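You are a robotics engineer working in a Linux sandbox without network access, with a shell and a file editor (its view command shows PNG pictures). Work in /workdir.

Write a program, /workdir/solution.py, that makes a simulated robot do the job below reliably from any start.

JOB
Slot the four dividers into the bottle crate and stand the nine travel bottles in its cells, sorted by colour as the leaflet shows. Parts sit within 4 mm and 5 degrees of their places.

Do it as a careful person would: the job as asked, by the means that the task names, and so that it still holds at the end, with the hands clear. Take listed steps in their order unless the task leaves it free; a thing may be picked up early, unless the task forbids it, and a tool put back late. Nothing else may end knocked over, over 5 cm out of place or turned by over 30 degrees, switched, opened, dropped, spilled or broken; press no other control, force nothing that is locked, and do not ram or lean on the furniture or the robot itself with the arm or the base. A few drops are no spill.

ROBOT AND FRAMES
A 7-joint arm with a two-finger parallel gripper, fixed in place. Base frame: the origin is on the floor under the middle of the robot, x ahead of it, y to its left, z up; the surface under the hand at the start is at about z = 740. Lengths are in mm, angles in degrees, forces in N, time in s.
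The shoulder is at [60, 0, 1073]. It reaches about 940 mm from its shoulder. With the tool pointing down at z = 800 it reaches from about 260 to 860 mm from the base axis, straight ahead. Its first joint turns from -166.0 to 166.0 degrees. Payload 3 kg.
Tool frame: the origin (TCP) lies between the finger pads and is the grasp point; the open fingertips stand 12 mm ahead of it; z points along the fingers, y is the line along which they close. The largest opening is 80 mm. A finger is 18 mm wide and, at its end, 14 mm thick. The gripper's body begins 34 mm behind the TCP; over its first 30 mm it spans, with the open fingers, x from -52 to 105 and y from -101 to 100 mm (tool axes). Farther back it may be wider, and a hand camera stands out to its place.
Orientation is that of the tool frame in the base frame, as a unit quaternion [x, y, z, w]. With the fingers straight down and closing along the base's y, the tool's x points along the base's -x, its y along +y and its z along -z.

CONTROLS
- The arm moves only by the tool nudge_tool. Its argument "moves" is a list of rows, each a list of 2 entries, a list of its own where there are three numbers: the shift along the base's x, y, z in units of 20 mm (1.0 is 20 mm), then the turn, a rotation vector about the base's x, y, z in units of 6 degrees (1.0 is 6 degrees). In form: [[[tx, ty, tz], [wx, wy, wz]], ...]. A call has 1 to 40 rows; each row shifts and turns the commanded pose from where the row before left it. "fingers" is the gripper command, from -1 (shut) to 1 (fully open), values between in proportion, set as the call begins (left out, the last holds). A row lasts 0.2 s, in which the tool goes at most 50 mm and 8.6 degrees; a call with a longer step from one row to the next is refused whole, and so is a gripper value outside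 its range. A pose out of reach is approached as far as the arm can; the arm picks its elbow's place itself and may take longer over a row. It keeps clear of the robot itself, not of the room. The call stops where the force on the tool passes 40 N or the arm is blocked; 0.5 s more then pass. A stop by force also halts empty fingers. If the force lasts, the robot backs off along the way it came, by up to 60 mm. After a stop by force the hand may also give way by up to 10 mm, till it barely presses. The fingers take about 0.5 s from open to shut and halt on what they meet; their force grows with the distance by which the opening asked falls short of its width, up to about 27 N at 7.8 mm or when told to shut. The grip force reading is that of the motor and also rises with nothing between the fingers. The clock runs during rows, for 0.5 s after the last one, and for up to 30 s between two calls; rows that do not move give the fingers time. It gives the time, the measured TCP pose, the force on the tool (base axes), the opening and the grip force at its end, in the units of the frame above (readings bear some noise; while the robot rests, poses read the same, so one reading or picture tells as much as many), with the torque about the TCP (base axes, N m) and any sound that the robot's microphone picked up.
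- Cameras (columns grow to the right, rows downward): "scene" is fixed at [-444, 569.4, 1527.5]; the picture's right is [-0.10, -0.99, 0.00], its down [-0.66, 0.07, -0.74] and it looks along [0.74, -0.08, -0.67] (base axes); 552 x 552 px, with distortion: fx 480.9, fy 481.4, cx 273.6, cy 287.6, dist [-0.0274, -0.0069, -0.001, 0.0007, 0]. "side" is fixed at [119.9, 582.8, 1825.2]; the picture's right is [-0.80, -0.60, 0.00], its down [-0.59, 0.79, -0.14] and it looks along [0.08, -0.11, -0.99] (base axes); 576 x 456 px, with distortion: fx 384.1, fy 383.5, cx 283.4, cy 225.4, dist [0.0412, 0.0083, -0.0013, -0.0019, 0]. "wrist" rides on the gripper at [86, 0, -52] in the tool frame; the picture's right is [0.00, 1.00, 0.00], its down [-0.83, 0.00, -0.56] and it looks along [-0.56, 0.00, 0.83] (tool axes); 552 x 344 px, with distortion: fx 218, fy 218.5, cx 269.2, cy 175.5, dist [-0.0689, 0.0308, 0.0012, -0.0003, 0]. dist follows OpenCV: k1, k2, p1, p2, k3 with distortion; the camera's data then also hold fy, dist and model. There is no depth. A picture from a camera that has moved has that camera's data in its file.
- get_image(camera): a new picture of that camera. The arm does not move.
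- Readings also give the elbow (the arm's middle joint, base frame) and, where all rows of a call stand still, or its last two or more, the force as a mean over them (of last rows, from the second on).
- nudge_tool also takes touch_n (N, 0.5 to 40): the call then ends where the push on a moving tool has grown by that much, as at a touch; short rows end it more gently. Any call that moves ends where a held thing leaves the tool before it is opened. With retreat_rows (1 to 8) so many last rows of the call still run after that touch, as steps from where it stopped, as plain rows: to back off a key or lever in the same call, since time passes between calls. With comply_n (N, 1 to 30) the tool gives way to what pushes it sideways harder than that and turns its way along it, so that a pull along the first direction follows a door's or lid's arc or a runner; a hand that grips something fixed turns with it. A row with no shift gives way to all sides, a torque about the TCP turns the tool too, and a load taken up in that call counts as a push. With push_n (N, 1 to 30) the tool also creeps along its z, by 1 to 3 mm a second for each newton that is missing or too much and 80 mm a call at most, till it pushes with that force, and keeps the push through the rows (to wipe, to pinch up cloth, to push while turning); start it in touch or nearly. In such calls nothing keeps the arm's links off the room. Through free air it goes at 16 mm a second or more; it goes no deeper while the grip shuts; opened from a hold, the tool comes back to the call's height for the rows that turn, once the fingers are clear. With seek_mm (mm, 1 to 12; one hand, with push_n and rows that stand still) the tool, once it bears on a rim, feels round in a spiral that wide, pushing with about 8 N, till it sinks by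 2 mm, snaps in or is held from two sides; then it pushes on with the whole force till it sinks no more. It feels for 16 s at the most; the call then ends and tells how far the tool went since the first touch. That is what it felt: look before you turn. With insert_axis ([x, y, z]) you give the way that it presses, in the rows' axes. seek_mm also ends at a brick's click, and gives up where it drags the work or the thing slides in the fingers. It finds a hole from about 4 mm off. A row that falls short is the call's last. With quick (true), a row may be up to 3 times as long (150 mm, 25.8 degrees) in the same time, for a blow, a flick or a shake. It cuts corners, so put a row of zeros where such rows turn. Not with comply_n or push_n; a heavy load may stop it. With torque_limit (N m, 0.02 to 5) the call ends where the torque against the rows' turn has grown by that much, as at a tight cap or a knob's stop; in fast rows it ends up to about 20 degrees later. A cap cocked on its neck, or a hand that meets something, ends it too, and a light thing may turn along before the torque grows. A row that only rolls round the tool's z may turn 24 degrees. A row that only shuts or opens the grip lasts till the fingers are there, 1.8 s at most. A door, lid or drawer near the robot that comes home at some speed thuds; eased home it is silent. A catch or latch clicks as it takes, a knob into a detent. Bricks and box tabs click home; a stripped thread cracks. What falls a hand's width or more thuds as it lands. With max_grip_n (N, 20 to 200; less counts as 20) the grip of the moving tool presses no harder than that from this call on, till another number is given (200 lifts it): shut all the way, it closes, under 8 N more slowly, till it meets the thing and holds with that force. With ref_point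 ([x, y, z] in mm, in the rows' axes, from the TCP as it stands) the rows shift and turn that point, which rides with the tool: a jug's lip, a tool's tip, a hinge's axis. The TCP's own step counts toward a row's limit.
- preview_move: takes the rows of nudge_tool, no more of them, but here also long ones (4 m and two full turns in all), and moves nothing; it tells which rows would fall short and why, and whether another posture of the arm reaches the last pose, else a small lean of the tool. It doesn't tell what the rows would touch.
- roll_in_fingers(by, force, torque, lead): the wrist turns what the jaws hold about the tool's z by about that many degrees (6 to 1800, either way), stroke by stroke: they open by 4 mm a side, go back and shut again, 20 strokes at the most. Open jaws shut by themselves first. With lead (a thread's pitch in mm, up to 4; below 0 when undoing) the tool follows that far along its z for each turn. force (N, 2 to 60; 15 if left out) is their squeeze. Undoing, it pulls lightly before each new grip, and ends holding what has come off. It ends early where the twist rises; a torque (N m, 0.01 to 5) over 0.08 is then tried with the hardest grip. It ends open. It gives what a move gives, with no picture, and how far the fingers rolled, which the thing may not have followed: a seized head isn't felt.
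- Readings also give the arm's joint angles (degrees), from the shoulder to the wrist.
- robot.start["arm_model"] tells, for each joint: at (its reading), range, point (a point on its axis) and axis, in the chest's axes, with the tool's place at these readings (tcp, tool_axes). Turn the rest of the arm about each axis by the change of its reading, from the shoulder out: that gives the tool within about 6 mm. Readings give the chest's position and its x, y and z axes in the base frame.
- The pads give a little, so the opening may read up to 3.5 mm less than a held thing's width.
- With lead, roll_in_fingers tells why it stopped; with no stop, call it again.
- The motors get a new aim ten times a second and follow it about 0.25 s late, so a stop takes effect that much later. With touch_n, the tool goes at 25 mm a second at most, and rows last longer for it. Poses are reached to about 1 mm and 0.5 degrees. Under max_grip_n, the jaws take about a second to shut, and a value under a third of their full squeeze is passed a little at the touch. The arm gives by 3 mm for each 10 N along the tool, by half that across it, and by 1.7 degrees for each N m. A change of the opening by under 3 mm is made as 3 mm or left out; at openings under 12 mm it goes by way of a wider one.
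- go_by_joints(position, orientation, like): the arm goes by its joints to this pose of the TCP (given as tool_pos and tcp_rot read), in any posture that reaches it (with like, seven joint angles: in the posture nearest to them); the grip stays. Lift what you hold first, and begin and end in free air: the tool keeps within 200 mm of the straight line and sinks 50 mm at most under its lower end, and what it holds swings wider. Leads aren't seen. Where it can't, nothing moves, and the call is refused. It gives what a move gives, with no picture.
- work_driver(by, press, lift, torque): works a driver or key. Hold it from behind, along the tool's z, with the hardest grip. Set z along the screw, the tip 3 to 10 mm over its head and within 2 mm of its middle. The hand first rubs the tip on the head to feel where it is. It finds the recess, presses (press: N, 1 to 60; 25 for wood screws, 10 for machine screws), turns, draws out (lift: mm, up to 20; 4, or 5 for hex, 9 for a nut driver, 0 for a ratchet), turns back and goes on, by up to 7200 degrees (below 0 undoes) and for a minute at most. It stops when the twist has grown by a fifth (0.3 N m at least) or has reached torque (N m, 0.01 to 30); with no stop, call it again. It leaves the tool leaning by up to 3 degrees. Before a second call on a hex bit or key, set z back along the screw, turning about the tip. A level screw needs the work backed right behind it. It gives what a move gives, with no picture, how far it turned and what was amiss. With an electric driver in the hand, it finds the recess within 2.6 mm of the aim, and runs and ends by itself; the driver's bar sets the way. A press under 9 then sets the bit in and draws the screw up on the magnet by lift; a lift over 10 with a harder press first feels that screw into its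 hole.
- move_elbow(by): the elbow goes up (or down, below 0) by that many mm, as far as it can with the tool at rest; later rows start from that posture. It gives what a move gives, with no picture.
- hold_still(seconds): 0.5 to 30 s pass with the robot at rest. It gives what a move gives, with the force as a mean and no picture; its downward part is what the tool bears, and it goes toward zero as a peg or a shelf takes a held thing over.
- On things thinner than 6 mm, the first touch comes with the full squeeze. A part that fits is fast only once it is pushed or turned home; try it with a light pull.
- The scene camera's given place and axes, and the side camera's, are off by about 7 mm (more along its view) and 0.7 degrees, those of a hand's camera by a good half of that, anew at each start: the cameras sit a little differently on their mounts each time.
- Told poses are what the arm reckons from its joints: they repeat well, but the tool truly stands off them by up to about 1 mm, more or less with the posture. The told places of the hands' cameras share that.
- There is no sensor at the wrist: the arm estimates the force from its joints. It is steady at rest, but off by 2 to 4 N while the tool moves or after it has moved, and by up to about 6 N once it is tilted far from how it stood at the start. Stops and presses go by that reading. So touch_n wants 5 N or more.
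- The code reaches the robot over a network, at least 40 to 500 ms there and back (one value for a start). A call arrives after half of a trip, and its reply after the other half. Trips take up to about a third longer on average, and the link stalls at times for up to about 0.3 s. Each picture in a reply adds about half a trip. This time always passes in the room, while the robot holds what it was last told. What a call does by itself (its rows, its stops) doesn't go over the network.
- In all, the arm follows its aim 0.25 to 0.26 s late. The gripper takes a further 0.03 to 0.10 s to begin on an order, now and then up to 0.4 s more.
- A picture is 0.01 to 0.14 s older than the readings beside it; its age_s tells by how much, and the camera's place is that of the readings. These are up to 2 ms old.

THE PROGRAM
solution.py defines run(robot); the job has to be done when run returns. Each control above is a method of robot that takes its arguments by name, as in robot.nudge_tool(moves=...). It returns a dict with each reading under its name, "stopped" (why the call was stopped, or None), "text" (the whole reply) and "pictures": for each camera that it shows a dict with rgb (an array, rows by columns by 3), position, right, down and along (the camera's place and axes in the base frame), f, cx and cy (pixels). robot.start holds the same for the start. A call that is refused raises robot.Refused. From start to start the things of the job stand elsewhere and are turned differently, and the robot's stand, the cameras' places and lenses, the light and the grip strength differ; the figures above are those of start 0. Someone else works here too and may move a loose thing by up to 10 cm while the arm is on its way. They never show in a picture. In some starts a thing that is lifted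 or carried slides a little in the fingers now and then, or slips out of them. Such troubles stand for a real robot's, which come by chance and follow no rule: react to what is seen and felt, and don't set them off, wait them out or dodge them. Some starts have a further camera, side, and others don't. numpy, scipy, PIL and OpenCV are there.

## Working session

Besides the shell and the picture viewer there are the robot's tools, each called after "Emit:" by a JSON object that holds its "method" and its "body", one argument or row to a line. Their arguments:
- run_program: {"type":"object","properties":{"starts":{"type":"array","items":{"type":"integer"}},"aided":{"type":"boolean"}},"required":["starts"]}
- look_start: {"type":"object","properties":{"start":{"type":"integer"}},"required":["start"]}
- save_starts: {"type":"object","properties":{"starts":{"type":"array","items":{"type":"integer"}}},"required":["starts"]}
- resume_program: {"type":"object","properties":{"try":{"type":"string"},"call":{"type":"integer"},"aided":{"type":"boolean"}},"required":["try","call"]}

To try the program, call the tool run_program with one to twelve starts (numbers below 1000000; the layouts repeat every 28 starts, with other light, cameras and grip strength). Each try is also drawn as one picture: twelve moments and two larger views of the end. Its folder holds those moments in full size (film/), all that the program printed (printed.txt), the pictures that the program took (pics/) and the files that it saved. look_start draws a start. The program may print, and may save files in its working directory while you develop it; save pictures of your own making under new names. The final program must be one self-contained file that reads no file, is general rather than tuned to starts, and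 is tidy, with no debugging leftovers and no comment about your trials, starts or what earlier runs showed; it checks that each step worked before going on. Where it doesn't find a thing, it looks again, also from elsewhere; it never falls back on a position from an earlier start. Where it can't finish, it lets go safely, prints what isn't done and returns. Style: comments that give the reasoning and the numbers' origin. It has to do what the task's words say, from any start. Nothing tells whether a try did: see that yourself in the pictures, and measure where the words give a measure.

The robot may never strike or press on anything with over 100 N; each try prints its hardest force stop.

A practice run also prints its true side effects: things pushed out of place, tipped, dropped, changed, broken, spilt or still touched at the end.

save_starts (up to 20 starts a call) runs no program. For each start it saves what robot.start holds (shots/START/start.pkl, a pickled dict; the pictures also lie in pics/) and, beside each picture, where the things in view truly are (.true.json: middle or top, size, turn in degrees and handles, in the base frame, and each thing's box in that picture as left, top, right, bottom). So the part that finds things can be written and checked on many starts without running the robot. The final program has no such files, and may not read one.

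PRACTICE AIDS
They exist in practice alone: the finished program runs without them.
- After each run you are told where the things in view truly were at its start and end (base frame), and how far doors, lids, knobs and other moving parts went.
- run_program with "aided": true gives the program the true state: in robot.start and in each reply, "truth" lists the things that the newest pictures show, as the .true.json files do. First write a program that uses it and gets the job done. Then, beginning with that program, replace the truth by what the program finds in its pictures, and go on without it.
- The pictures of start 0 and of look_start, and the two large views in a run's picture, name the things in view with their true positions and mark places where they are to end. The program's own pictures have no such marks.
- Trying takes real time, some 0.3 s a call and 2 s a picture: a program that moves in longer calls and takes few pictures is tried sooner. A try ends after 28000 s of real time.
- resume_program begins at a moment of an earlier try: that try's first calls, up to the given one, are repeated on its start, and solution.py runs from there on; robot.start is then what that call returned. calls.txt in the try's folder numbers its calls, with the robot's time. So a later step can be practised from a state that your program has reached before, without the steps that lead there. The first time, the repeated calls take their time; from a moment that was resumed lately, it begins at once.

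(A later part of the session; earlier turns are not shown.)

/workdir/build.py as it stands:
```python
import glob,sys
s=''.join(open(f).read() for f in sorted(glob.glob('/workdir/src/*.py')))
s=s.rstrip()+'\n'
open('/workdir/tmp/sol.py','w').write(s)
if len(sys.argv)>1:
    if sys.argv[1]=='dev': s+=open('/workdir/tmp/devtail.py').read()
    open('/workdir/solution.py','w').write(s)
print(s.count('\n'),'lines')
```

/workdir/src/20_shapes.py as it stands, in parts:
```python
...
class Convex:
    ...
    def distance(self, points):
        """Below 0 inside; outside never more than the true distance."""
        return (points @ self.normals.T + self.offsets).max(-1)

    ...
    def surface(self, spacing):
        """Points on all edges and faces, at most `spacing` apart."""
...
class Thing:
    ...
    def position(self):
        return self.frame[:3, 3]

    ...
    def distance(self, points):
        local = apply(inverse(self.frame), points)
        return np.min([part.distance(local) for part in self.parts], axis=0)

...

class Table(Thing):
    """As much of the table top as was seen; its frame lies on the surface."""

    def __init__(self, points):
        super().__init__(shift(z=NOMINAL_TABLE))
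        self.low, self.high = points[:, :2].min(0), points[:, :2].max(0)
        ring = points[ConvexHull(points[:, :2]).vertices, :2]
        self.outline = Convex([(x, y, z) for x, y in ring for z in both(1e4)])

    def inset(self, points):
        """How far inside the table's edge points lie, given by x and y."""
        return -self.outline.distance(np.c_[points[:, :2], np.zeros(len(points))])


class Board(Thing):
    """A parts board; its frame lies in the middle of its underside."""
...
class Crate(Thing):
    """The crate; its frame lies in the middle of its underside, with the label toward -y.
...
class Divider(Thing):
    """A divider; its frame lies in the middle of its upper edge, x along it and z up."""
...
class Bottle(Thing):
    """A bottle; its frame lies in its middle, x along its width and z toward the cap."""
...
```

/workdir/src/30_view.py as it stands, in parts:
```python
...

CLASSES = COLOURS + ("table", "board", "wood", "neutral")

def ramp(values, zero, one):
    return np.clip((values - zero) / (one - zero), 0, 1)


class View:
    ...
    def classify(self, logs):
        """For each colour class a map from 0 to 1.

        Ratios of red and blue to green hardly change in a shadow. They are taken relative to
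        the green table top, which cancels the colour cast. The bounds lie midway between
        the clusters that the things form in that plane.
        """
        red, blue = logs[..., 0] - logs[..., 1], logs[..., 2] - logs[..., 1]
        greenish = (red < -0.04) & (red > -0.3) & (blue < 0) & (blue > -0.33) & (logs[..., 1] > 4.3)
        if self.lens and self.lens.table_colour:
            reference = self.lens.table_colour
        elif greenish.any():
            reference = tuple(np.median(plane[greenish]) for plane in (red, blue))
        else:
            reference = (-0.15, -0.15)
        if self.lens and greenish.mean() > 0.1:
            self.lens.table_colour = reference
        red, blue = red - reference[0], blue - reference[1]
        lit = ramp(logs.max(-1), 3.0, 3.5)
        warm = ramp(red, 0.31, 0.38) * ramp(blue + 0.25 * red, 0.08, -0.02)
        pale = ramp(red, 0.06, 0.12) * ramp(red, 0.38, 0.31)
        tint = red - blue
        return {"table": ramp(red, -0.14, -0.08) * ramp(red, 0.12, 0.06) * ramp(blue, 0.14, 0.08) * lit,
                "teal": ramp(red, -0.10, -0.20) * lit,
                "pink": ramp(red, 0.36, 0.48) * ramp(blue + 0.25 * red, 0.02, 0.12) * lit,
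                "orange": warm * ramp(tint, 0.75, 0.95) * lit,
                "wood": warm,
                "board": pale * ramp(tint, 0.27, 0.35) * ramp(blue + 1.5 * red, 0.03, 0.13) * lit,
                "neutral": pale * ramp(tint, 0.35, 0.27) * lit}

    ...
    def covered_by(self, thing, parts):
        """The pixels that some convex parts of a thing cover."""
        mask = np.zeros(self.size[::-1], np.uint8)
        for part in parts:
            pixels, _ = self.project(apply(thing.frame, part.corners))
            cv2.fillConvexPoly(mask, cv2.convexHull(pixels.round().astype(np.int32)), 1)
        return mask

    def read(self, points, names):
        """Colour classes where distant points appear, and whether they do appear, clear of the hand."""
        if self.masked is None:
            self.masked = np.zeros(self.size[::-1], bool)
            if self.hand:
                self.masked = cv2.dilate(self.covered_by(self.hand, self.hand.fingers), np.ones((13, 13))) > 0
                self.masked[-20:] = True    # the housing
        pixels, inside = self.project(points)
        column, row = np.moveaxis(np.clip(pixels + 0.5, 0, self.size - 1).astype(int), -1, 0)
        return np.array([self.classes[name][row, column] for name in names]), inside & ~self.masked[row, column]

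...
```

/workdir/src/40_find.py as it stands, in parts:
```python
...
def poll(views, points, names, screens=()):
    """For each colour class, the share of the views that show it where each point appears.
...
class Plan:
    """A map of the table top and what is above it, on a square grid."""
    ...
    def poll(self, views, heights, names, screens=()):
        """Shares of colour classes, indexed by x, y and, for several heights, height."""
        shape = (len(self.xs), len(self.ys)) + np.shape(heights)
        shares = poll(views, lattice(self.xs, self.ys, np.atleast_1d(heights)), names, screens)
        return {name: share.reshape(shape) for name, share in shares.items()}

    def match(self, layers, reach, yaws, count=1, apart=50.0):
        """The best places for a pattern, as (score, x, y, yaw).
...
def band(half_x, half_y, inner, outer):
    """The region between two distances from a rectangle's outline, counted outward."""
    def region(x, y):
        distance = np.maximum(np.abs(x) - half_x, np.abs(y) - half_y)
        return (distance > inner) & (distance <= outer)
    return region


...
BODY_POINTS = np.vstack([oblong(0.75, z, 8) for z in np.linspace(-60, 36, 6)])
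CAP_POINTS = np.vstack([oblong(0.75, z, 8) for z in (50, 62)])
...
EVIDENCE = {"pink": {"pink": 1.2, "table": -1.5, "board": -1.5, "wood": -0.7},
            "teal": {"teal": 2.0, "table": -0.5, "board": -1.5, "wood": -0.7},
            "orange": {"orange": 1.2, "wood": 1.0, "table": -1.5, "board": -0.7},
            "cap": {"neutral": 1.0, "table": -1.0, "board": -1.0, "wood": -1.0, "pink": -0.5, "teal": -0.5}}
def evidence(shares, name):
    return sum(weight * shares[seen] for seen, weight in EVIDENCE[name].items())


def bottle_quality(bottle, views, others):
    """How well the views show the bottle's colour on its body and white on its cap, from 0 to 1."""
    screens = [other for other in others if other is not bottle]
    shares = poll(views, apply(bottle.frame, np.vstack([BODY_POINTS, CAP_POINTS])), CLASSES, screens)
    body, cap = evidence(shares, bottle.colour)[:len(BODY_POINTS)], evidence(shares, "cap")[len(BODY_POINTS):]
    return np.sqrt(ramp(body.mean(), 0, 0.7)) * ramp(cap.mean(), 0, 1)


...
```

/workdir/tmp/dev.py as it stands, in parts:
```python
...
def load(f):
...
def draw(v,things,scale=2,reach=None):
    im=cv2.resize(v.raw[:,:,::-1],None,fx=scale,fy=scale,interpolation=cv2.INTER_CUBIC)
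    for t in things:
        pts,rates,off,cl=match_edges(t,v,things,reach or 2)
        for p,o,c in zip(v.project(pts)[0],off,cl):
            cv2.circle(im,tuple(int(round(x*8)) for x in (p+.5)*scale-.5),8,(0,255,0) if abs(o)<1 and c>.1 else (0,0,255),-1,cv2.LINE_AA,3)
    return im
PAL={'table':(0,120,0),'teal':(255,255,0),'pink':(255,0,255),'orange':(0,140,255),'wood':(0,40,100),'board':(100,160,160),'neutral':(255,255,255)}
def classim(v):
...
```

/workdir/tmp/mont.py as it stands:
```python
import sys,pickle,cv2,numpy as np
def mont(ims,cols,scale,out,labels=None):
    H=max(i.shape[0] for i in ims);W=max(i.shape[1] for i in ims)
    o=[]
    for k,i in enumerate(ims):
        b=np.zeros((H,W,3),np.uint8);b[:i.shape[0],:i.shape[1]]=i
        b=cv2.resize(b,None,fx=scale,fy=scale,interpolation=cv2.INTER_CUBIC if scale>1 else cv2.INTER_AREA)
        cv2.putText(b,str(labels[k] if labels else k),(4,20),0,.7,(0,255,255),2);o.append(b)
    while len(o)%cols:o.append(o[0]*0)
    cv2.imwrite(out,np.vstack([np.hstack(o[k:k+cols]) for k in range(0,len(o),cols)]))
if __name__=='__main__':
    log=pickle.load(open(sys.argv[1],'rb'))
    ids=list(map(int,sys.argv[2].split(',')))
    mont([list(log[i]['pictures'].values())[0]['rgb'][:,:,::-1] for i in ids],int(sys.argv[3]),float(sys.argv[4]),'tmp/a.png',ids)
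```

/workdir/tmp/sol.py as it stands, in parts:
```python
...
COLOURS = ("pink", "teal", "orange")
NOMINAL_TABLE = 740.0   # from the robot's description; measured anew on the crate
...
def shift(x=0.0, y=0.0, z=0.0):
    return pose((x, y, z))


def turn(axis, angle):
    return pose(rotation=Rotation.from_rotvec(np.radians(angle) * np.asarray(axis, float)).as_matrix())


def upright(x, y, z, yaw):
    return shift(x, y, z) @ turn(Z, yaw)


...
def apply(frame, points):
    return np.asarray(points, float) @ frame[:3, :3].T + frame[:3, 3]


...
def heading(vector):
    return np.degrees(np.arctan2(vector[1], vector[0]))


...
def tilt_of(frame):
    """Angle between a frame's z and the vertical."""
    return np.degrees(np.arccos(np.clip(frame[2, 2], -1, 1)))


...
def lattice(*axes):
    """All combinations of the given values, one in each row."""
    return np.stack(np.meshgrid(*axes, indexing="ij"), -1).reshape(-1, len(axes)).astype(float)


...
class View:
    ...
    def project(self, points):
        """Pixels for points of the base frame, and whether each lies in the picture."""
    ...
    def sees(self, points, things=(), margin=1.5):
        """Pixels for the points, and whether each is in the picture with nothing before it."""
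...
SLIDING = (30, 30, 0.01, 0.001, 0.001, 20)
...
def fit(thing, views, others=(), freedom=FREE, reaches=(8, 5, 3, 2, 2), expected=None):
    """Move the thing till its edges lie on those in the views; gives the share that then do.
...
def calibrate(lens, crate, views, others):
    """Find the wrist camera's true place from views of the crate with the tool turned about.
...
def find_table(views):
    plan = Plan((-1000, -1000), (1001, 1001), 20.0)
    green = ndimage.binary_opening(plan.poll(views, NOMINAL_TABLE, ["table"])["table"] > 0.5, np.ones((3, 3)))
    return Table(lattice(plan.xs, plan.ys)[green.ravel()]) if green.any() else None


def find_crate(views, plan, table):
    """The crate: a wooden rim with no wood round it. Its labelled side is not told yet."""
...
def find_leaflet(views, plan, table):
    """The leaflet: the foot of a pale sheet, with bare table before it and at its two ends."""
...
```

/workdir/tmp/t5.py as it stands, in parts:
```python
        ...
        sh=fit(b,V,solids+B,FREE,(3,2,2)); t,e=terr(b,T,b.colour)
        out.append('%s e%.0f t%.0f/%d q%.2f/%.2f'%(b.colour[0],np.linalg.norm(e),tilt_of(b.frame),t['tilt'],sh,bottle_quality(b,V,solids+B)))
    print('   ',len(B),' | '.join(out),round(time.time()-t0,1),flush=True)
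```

View /workdir/tmp/a.png

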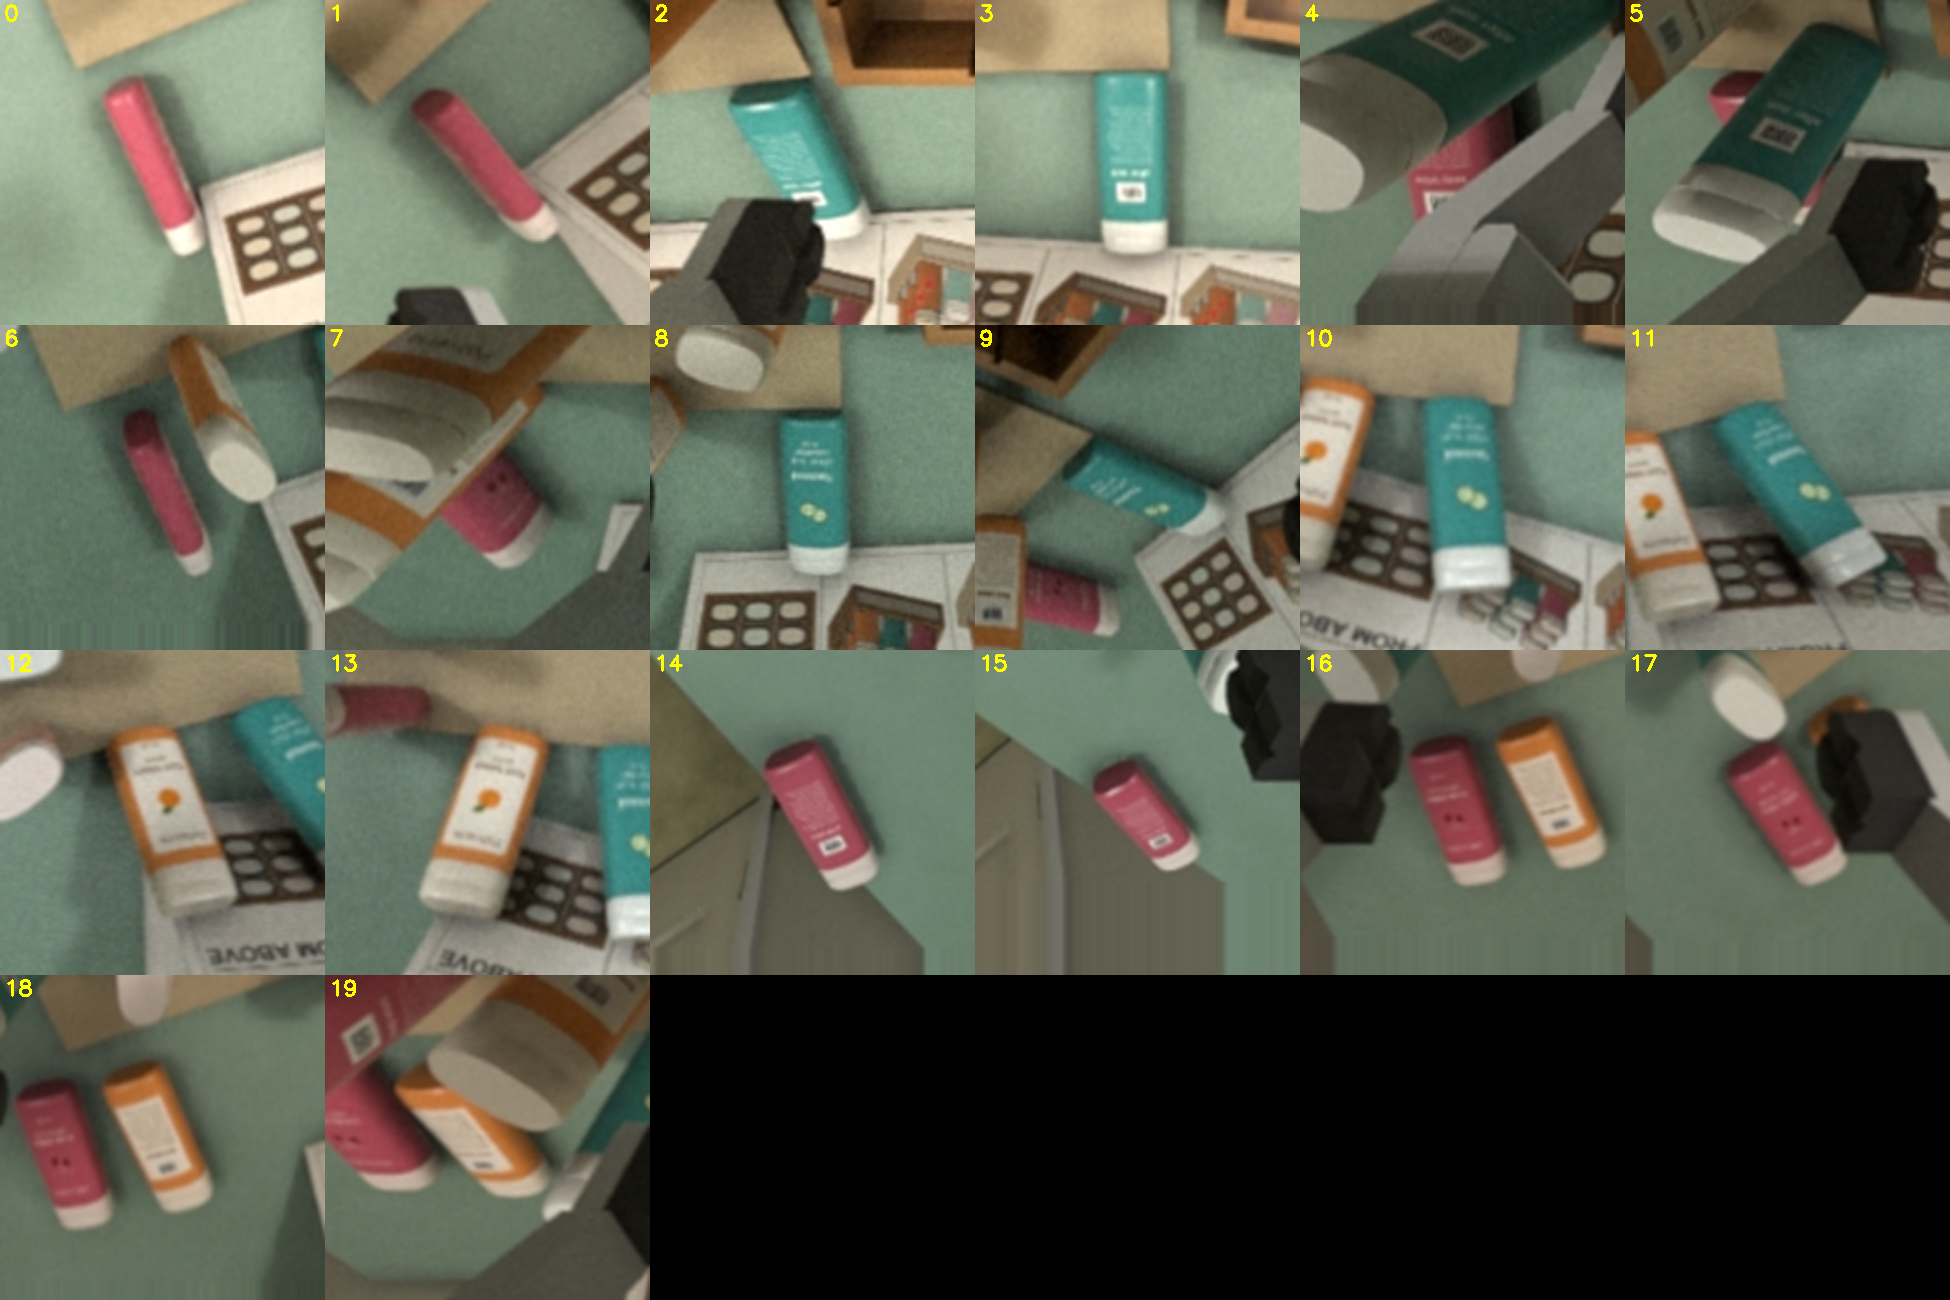

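```bash
cd /workdir && python3 - <<'E'
p='src/30_view.py'; s=open(p).read()
s=s.replace('''CLASSES = COLOURS + ("table", "board", "wood", "neutral")''','''CLASSES = COLOURS + ("table", "board", "wood", "tan", "neutral")''')
s=s.replace('''        if self.lens and greenish.mean() > 0.1:
            self.lens.table_colour = reference
        red, blue = red - reference[0], blue - reference[1]
''','''        if self.lens and greenish.mean() > 0.1:
            self.lens.table_colour = reference
        red, blue = red - reference[0], blue - reference[1]
        bright = ramp(logs[..., 0] - np.percentile(logs[..., 1], 75), -0.55, -0.35)   # unlike the crate's inside
''')
s=s.replace('''"orange": warm * ramp(tint, 0.75, 0.95) * lit,
                "wood": warm,''','''"orange": warm * ramp(tint, 0.75, 0.95) * bright,
                "wood": warm,
                "tan": warm,''')
s=s.replace('''    def read(self, points, names):''','''    def set_apart(self, crate):
        """Leave as tan only the warm colours that the crate does not account for."""
        covered = cv2.dilate(self.covered_by(crate, [Crate.OUTSIDE]), np.ones((7, 7)))
        self.classes["tan"] = self.classes["wood"] * (1 - covered)

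    def read(self, points, names):''')
open(p,'w').write(s)

p='src/40_find.py'; s=open(p).read()
s=s.replace('''"orange": {"orange": 1.2, "wood": 1.0, "table": -1.5, "board": -0.7},''','''"orange": {"orange": 1.5, "tan": 1.5, "wood": -0.5, "table": -1.5, "board": -0.7},''')
a=s.index('def bottle_quality')
s=s[:a]+'''def bottle_evidence(bottle, views, others):
    """What speaks for a body of each colour, and for a cap, where the bottle is thought to be."""
    screens = [other for other in others if other is not bottle]
    body, cap = (poll(views, apply(bottle.frame, points), CLASSES, screens) for points in (BODY_POINTS, CAP_POINTS))
    return {name: evidence(cap if name == "cap" else body, name).mean() for name in EVIDENCE}


def best_bottle(views, guesses, colour, others):
    """Fit a bottle from each guessed pose; gives the best one's quality, up to 1, and that bottle."""
    tried = [(0.0, None)]
    for frame in guesses:
        bottle = Bottle(frame, colour)
        share = fit(bottle, views, others, (10, 10, 10, 8, 8, 15), (6, 4, 3, 2, 2))
        middle = apply(bottle.frame, lattice([0], [0], (-40, -20, 0, 20, 40)))
        if all(other.distance(middle).min() > 3 for other in others):
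            seen = bottle_evidence(bottle, views, others)
            tried.append((share * np.sqrt(ramp(seen[colour], 0, 0.7)) * ramp(seen["cap"], 0, 1), bottle))
    return max(tried, key=lambda entry: entry[0])


def find_standing_bottles(views, table, wanted, others):
    """Bottles that stand on the table, on a board or in the crate, found by their white caps."""
    plan, middle = Plan(table.low, table.high, 4.0), table.height + Board.HEIGHT / 2 + Bottle.HALF
    caps = evidence(plan.poll(views, middle + Bottle.HALF - 10, CLASSES, others), "cap")
    layers = [(caps, band(21, 11, -30, 0)), (-0.5 * caps, band(26, 15, 6, 22))]
    found = []
    for score, x, y, yaw in plan.match(layers, 60, np.arange(0, 180, 15), count=18, apart=30):
        guess = Bottle(upright(x, y, middle, yaw), None)
        seen = bottle_evidence(guess, views, others + found)
        colour = max(COLOURS, key=seen.get)
        if score > 0.5 and seen[colour] > 0 and sum(other.colour == colour for other in found) < wanted[colour]:
            quality, bottle = best_bottle(views, [guess.frame], colour, others + found)
            if quality > 0.3:
                found.append(bottle)
    return found


def fallen_attitudes():
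    """The ways a bottle can lean or lie, on a side or on an edge, with its foot at height 0."""
    frames = [turn(Z, yaw) @ turn(Y, tilt) @ turn(Z, roll)
              for yaw in range(0, 360, 12) for tilt in (25, 45, 65, 90) for roll in (0, 90)]
    return [shift(z=-apply(frame, Bottle.SKIN)[:, 2].min()) @ frame for frame in frames]


def guess_fallen_bottle(views, spot, colour, others):
    """The likeliest poses, a few, of a bottle that rests on a level near the spot and lies over it."""
    cell = 5.0
    plan, heights = Plan(spot[:2] - 125, spot[:2] + 126, cell), spot[2] + np.arange(0, 155, cell)
    shares = plan.poll(views, heights, CLASSES, others)
    volumes = evidence(shares, colour), evidence(shares, "cap")
    points = lattice(plan.xs, plan.ys, heights)
    for thing in others:
        taken = thing.distance(points).reshape(volumes[0].shape) < 0
        volumes[0][taken] = volumes[1][taken] = -1
    places = spot + lattice(np.arange(-50, 51, cell), np.arange(-50, 51, cell), (0, 2 * cell))
    guesses = []
    for attitude in fallen_attitudes():
        score = 0
        for volume, probes, weight in zip(volumes, (BODY_POINTS, CAP_POINTS), (0.7, 0.3)):
            cells = ((places[:, None] + apply(attitude, probes) - points[0]) / cell).round().astype(int)
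            score = score + weight * volume[tuple(np.moveaxis(cells, -1, 0))].mean(1)
        guesses.append((score.max(), shift(*places[score.argmax()]) @ attitude))
    guesses.sort(key=lambda guess: -guess[0])
    chosen = []
    for score, frame in guesses:
        unlike = all(frame[:3, 2] @ other[:3, 2] < 0.9 or abs(frame[:3, 0] @ other[:3, 0]) < 0.7 for other in chosen)
        if score > max(0.15, guesses[0][0] - 0.2) and unlike and len(chosen) < 4:
            chosen.append(frame)
    return chosen


def refit_fallen_bottle(views, frame, colour, others):
    """The best of the poses that are easily mixed up: moved by a cap's length, or turned end for end."""
    guesses = [frame @ turn(X, flip) @ shift(z=along) for flip in (0, 180) for along in (0, -20, 20)]
    return best_bottle(views, guesses, colour, others)


def find_fallen_bottles(views, table, colour, count, others):
    """Bottles that lie or lean. Places where all views agree on their colour are tried, the clearest first."""
    plan = Plan(table.low - 20, table.high + 20, 10.0)
    columns, heights = lattice(plan.xs, plan.ys), table.height + np.arange(15, 125, 15)
    heat = np.clip(evidence(plan.poll(views, heights, CLASSES, others), colour), 0, None)
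    heat = ndimage.gaussian_filter(heat, (1.2, 1.2, 0.7)).reshape(len(columns), -1)
    heat[table.inset(columns) < -30] = 0
    found = []
    for _ in range(count + 3):
        if heat.max() < 0.08 or len(found) == count:
            break
        column, level = np.unravel_index(heat.argmax(), heat.shape)
        high = heights[level] > table.height + Divider.HEIGHT    # then it may lie on top of the dividers
        floors = table.height + np.array([0, Crate.FLOOR + Divider.HEIGHT - 5][:1 + high])
        around = others + found
        guesses = [guess for floor in floors
                   for guess in guess_fallen_bottle(views, np.r_[columns[column], floor], colour, around)]
        quality, bottle = best_bottle(views, guesses, colour, around)
        if bottle:
            quality, bottle = refit_fallen_bottle(views, bottle.frame, colour, around)
        tried = columns[[column]]
        if quality > 0.3:
            found.append(bottle)
            tried = apply(bottle.frame, BODY_POINTS)[:, :2]
        heat[np.linalg.norm(columns[:, None] - tried, axis=-1).min(1) < 30] = 0
    return found


'''
open(p,'w').write(s)
p='src/20_shapes.py'; s=open(p).read()
s=s.replace('''class Table(Thing):
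    """As much of the table top as was seen; its frame lies on the surface."""

    def __init__(self, points):
        super().__init__(shift(z=NOMINAL_TABLE))
''','''class Table:
    """As much of the table top as was seen."""

    def __init__(self, points):
        self.height = NOMINAL_TABLE
''')
open(p,'w').write(s)
p='tmp/t5.py'; s=open(p).read()
a=s.index("    B=[]"); b=s.index("    out=[]")
s=s[:a]+'''    tb.height=table; [v.set_apart(crate) for v in V]
    B=find_standing_bottles(V,tb,dict.fromkeys(COLOURS,3),solids+D); print('    standing',len(B),round(time.time()-t0,1))
    for c in COLOURS:
        n=3-sum(b.colour==c for b in B)
        if n: B+=find_fallen_bottles(V,tb,c,n,solids+B)
'''+s[b:]
s=s.replace("bottle_quality(b,V,solids+B)","bottle_evidence(b,V,solids+B)[b.colour]")
open(p,'w').write(s)
p='tmp/dev.py'; s=open(p).read()
s=s.replace("'wood':(0,40,100)","'wood':(0,40,100)"); open(p,'w').write(s)
E
cat > tmp/run5.sh <<'E'
cd /workdir; python3 build.py; export OMP_NUM_THREADS=1; python3 tmp/t5.py 0 1 2 3 6 7 > tmp/o1.txt 2>&1 & python3 tmp/t5.py 8 9 11 15 19 25 > tmp/o2.txt 2>&1; wait; cat tmp/o1.txt tmp/o2.txt
E
bash tmp/run5.sh
```

```text
908 lines
0 div l e2.0 y-0.6 q0.82 | s e1.5 y-0.7 q0.75 | s e1.1 y-0.7 q0.67 7.6
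    standing 8 10.5
    8 o e1 t0/0 q0.85/0.59 | t e0 t1/0 q0.91/0.72 | t e0 t0/0 q0.93/0.81 | t e1 t0/0 q0.86/0.59 | p e1 t0/0 q0.93/0.90 | p e1 t0/0 q0.91/0.78 | p e0 t0/0 q0.93/0.74 | o e1 t0/0 q0.87/0.63 22.8
1 div l e1.7 y-0.1 q0.90 | s e0.2 y-0.3 q0.78 | l e2.1 y-0.1 q0.83 | s e0.4 y-0.4 q0.63 6.3
    standing 7 8.9
    7 o e1 t1/0 q0.83/0.43 | t e1 t1/0 q0.81/0.75 | p e0 t0/0 q0.76/0.77 | p e1 t1/0 q0.90/0.89 | t e1 t0/0 q0.89/1.25 | t e1 t0/0 q0.87/1.43 | o e1 t0/0 q0.82/0.57 33.4
2 div s e0.8 y0.3 q0.78 | l e2.5 y-0.0 q0.70 | s e2.4 y-0.0 q0.72 | l e2.4 y-0.0 q0.65 7.0
    standing 8 9.5
    9 o e2 t0/0 q0.85/0.58 | t e2 t0/0 q0.97/0.69 | p e3 t0/0 q0.94/0.85 | t e3 t0/0 q0.91/0.73 | p e3 t0/0 q0.90/0.69 | o e2 t0/0 q0.89/0.65 | p e2 t0/0 q0.90/0.73 | o e2 t0/0 q0.91/0.69 | t e3 t91/91 q0.87/1.85 14.6
3 div s e1.5 y0.3 q0.74 | l e1.1 y0.2 q0.65 | l e0.9 y0.1 q0.53 | s e2.0 y0.7 q0.59 5.3
    standing 7 7.3
    9 o e2 t1/0 q0.91/0.58 | t e2 t0/0 q0.96/1.15 | p e2 t0/0 q0.97/0.99 | o e2 t0/0 q0.87/0.66 | t e2 t0/0 q0.85/0.79 | t e2 t0/0 q0.94/1.41 | p e2 t0/0 q0.92/0.85 | p e2 t91/90 q0.80/1.13 | o e1 t44/44 q0.85/0.68 16.4
6 div l e3.7 y0.2 q0.82 | l e1.3 y0.2 q0.85 | s e1.3 y0.1 q0.68 | s e2.4 y0.1 q0.59 5.7
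    standing 7 8.3
    9 o e0 t0/0 q0.84/0.36 | p e1 t0/0 q0.85/0.75 | t e0 t0/0 q0.84/0.78 | p e1 t0/0 q0.84/0.72 | p e1 t0/0 q0.79/0.69 | t e1 t0/0 q0.70/0.38 | o e1 t0/0 q0.78/0.53 | t e0 t57/57 q0.76/1.79 | o e1 t45/46 q0.76/0.93 18.7
7 div s e2.4 y-0.2 q0.68 | s e3.7 y-0.1 q0.59 | l e4.4 y-0.1 q0.56 | l e1.4 y-0.2 q0.53 4.9
    standing 7 7.5
    8 o e2 t0/0 q0.90/0.73 | o e3 t1/0 q0.82/0.59 | t e2 t0/0 q0.88/0.82 | p e2 t0/0 q0.91/0.76 | t e2 t0/0 q0.89/0.70 | p e2 t0/0 q0.89/0.79 | o e2 t0/0 q0.85/0.66 | t e2 t90/90 q0.89/1.44 25.5
8 div l e1.3 y-0.7 q0.85 | l e3.0 y-0.8 q0.83 | s e2.0 y-1.0 q0.67 | s e2.1 y-0.8 q0.62 6.0
    standing 7 8.5
    8 t e1 t0/0 q0.87/0.74 | o e1 t0/0 q0.83/0.28 | t e1 t0/0 q0.92/0.88 | p e1 t0/0 q0.92/0.64 | p e2 t0/0 q0.84/0.69 | t e1 t0/0 q0.76/0.30 | o e2 t0/0 q0.90/0.43 | p e2 t91/90 q0.91/1.11 28.5
9 div l e0.7 y0.3 q0.83 | s e1.7 y0.2 q0.74 | s e1.2 y0.1 q0.73 | l e2.2 y0.5 q0.66 6.2
    standing 8 9.4
    9 t e2 t0/0 q0.92/0.50 | o e2 t0/0 q0.88/0.35 | p e1 t0/0 q0.93/0.66 | t e2 t0/0 q0.89/0.77 | o e1 t0/0 q0.87/0.83 | p e1 t0/0 q0.96/0.83 | p e2 t0/0 q0.98/1.00 | o e1 t1/0 q0.84/1.18 | t e2 t90/90 q0.85/1.79 16.4
11 div s e2.0 y0.2 q0.67 | s e1.3 y0.1 q0.63 | l e2.1 y0.1 q0.37 7.1
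    standing 9 10.4
    9 t e2 t0/0 q0.87/0.72 | p e1 t0/0 q0.85/0.79 | p e2 t0/0 q0.89/0.72 | t e1 t1/0 q0.81/0.54 | o e2 t0/0 q0.83/0.67 | o e2 t1/0 q0.84/0.29 | o e2 t0/0 q0.85/0.56 | p e2 t1/0 q0.86/0.76 | t e1 t0/0 q0.88/1.05 11.8
15 div l e1.2 y0.0 q0.75 | l e1.7 y-0.1 q0.64 | s e1.0 y-0.5 q0.59 | s e1.5 y-0.4 q0.49 5.8
    standing 7 7.9
    8 o e1 t0/0 q0.77/0.34 | p e1 t1/0 q0.77/0.60 | t e2 t1/0 q0.81/0.36 | o e2 t1/0 q0.73/0.41 | t e1 t1/0 q0.69/0.26 | o e1 t0/0 q0.72/0.69 | p e1 t0/0 q0.88/0.65 | t e23 t83/90 q0.42/1.32 23.4
19 div s e1.1 y-0.2 q0.63 | s e0.9 y-0.3 q0.63 | l e2.0 y-0.4 q0.59 | l e0.8 y-0.7 q0.41 4.9
    standing 7 7.0
    7 p e2 t0/0 q0.87/0.83 | t e2 t0/0 q0.91/0.97 | o e1 t0/0 q0.93/0.76 | o e2 t1/0 q0.90/0.66 | p e1 t0/0 q0.92/0.85 | o e2 t0/0 q0.88/0.80 | t e9 t9/0 q0.45/0.97 35.2
25 div s e2.2 y-0.6 q0.92 | l e3.5 y-0.5 q0.84 | l e0.7 y-0.2 q0.82 | s e1.5 y-0.4 q0.55 5.3
    standing 7 7.5
    7 o e2 t1/0 q0.82/0.53 | t e2 t0/0 q0.85/0.91 | p e2 t0/0 q0.89/0.80 | t e2 t0/0 q0.89/0.93 | p e2 t0/0 q0.89/0.87 | o e2 t0/0 q0.89/0.43 | o e2 t1/0 q0.83/1.01 36.1
```

```bash
cd /workdir && cat > tmp/prep.py <<'E'
from dev import *
def prep(s):
    lens,V,T=load(f'data/s{s}.pkl')
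    tb=find_table(V); lo,hi=tb.low-40,tb.high+40
    crate=find_crate(V[:-5],Plan(lo,hi,4),740)
    fit(crate,V[:-5],(),(30,30,10,.001,.001,20)); q=calibrate(lens,crate,V[-5:],())
    tb.height=crate.position[2]; lf=find_leaflet(V,Plan(lo,hi,6),tb.height); fit(lf,V,[crate],SLIDING)
    [v.set_apart(crate) for v in V]
    B=find_standing_bottles(V,tb,dict.fromkeys(COLOURS,3),[crate,lf])
    return lens,V,T,tb,crate,lf,B
E
cat > tmp/t7.py <<'E'
from prep import *
ims=[]
for s in map(int,sys.argv[1:]):
    lens,V,T,tb,crate,lf,B=prep(s); O=[crate,lf]+B
    for t in T:
        if 'travel' in t['name'] and t['tilt']>5:
            c=t['name'].split()[0]; P=np.array([t['centre']],float)
            G=guess_fallen_bottle(V,np.r_[P[0,:2],tb.height],c,O)
            print(s,c,t['centre'],t['yaw'],t['tilt'],len(G))
            best=None
            for g in G:
                b=Bottle(g,c); sh=fit(b,V,O,(10,10,10,8,8,15),(6,4,3,2,2)); e=bottle_evidence(b,V,O)
                print('   ',g[:3,3]-P[0],b.position-P[0],round(tilt_of(b.frame)),round(heading(b.frame[:3,2])),round(sh,2),round(e[c],2),round(e['cap'],2))
                if best is None or sh>best[0]: best=sh,b
            if best:
              b=best[1]
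              cc=[(np.linalg.norm(v.eye-P[0])-3*v.sees(apply(b.frame,BODY_POINTS),O)[1].sum(),i) for i,v in enumerate(V) if v.project(P)[1][0]]
              for _,i in sorted(cc)[:2]:
                u=V[i].project(P)[0][0]*3
                ims.append(cv2.getRectSubPix(draw(V[i],[b],3),(300,300),tuple(map(float,u))))
mont(ims,6,1,'tmp/a.png')
E
python3 tmp/t7.py 0 1 8 15 25 7
```

```text
0 orange [595.0, 465.0, 765.0] 50.0 91 2
    [5.   5.   0.08] [-0.71 -1.15  0.95] 92 49 0.89 1.58 -0.3
    [-15.   -15.     0.08] [-16.88 -19.73   1.5 ] 89 -131 0.7 1.59 -0.57
1 pink [829.0, 242.0, 755.0] -51.0 90 3
    [ 5.    0.   -0.36] [-0.44 -2.49  0.73] 91 37 0.9 1.13 0.23
    [-15.   -10.    -0.36] [-19.35 -16.7    0.98] 90 -141 0.69 1.13 -0.41
    [-15.     0.    10.36] [-15.07   1.71   9.1 ] 94 39 0.36 1.0 0.21
1 orange [776.0, 307.0, 755.0] 136.0 90 2
    [ 0.    5.   -0.36] [ 0.04 -2.93  1.29] 91 45 0.92 1.07 -0.02
    [-15.     0.    10.36] [-14.3    0.44  13.85] 92 45 0.5 0.96 -0.33
8 pink [658.0, -153.0, 755.0] 88.0 90 1
    [ 5.    0.   -0.59] [-1.07  0.88 -0.5 ] 91 -2 0.91 1.11 0.38
8 orange [654.0, -76.0, 755.0] -85.0 90 1
    [ 5.    0.   -0.59] [-0.88  1.41  0.11] 91 5 0.87 0.91 0.25
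15 pink [644.0, -177.0, 765.0] -172.0 91 1
    [ 0.    0.   -0.13] [-2.05 -1.46 -0.7 ] 91 7 0.78 1.12 0.31
15 teal [596.0, 15.0, 755.0] 97.0 90 2
    [ 5.    0.   -0.86] [-2.37 -1.03 -1.12] 91 7 0.71 1.81 0.25
    [0.   0.   9.87] [-0.42  2.7   7.55] 91 12 0.47 1.62 0.53
25 pink [734.0, 395.0, 765.0] 46.0 91 2
    [5.   5.   0.58] [ 0.62 -0.22  0.44] 90 47 0.9 1.13 0.11
    [-15.   -15.     0.58] [-13.93 -16.24   0.08] 91 -133 0.73 1.12 -0.38
25 teal [595.0, 504.0, 758.0] -45.0 87 3
    [15.   10.    6.85] [14.65 15.37  1.62] 87 45 0.68 1.62 0.6
    [ 5.   15.    7.58] [-1.95 11.57 10.41] 84 46 0.48 1.61 0.54
    [-10.   -10.    -3.15] [-15.28 -14.25  -1.68] 95 -135 0.69 1.77 -0.65
7 pink [653.0, -525.0, 755.0] 77.0 90 4
    [ 5.    0.   -1.03] [-0.9   1.63 -2.  ] 91 -14 0.93 1.08 0.32
    [0.  5.  9.7] [1.23 3.51 3.41] 89 -13 0.54 1.02 0.51
    [-15.  -10.    9.7] [-10.35 -12.53   8.83] 88 -45 0.32 0.73 0.66
    [ -5.   -15.    -1.03] [ -6.16 -12.37  -3.9 ] 91 -46 0.31 0.8 0.61
7 teal [578.0, 16.0, 755.0] -5.0 90 2
    [ 0.    0.   -1.03] [-0.82  0.71 -1.57] 90 86 0.89 1.44 0.72
    [0.  0.  9.7] [ 2.31  1.73 -7.22] 85 89 0.67 1.47 0.72
```

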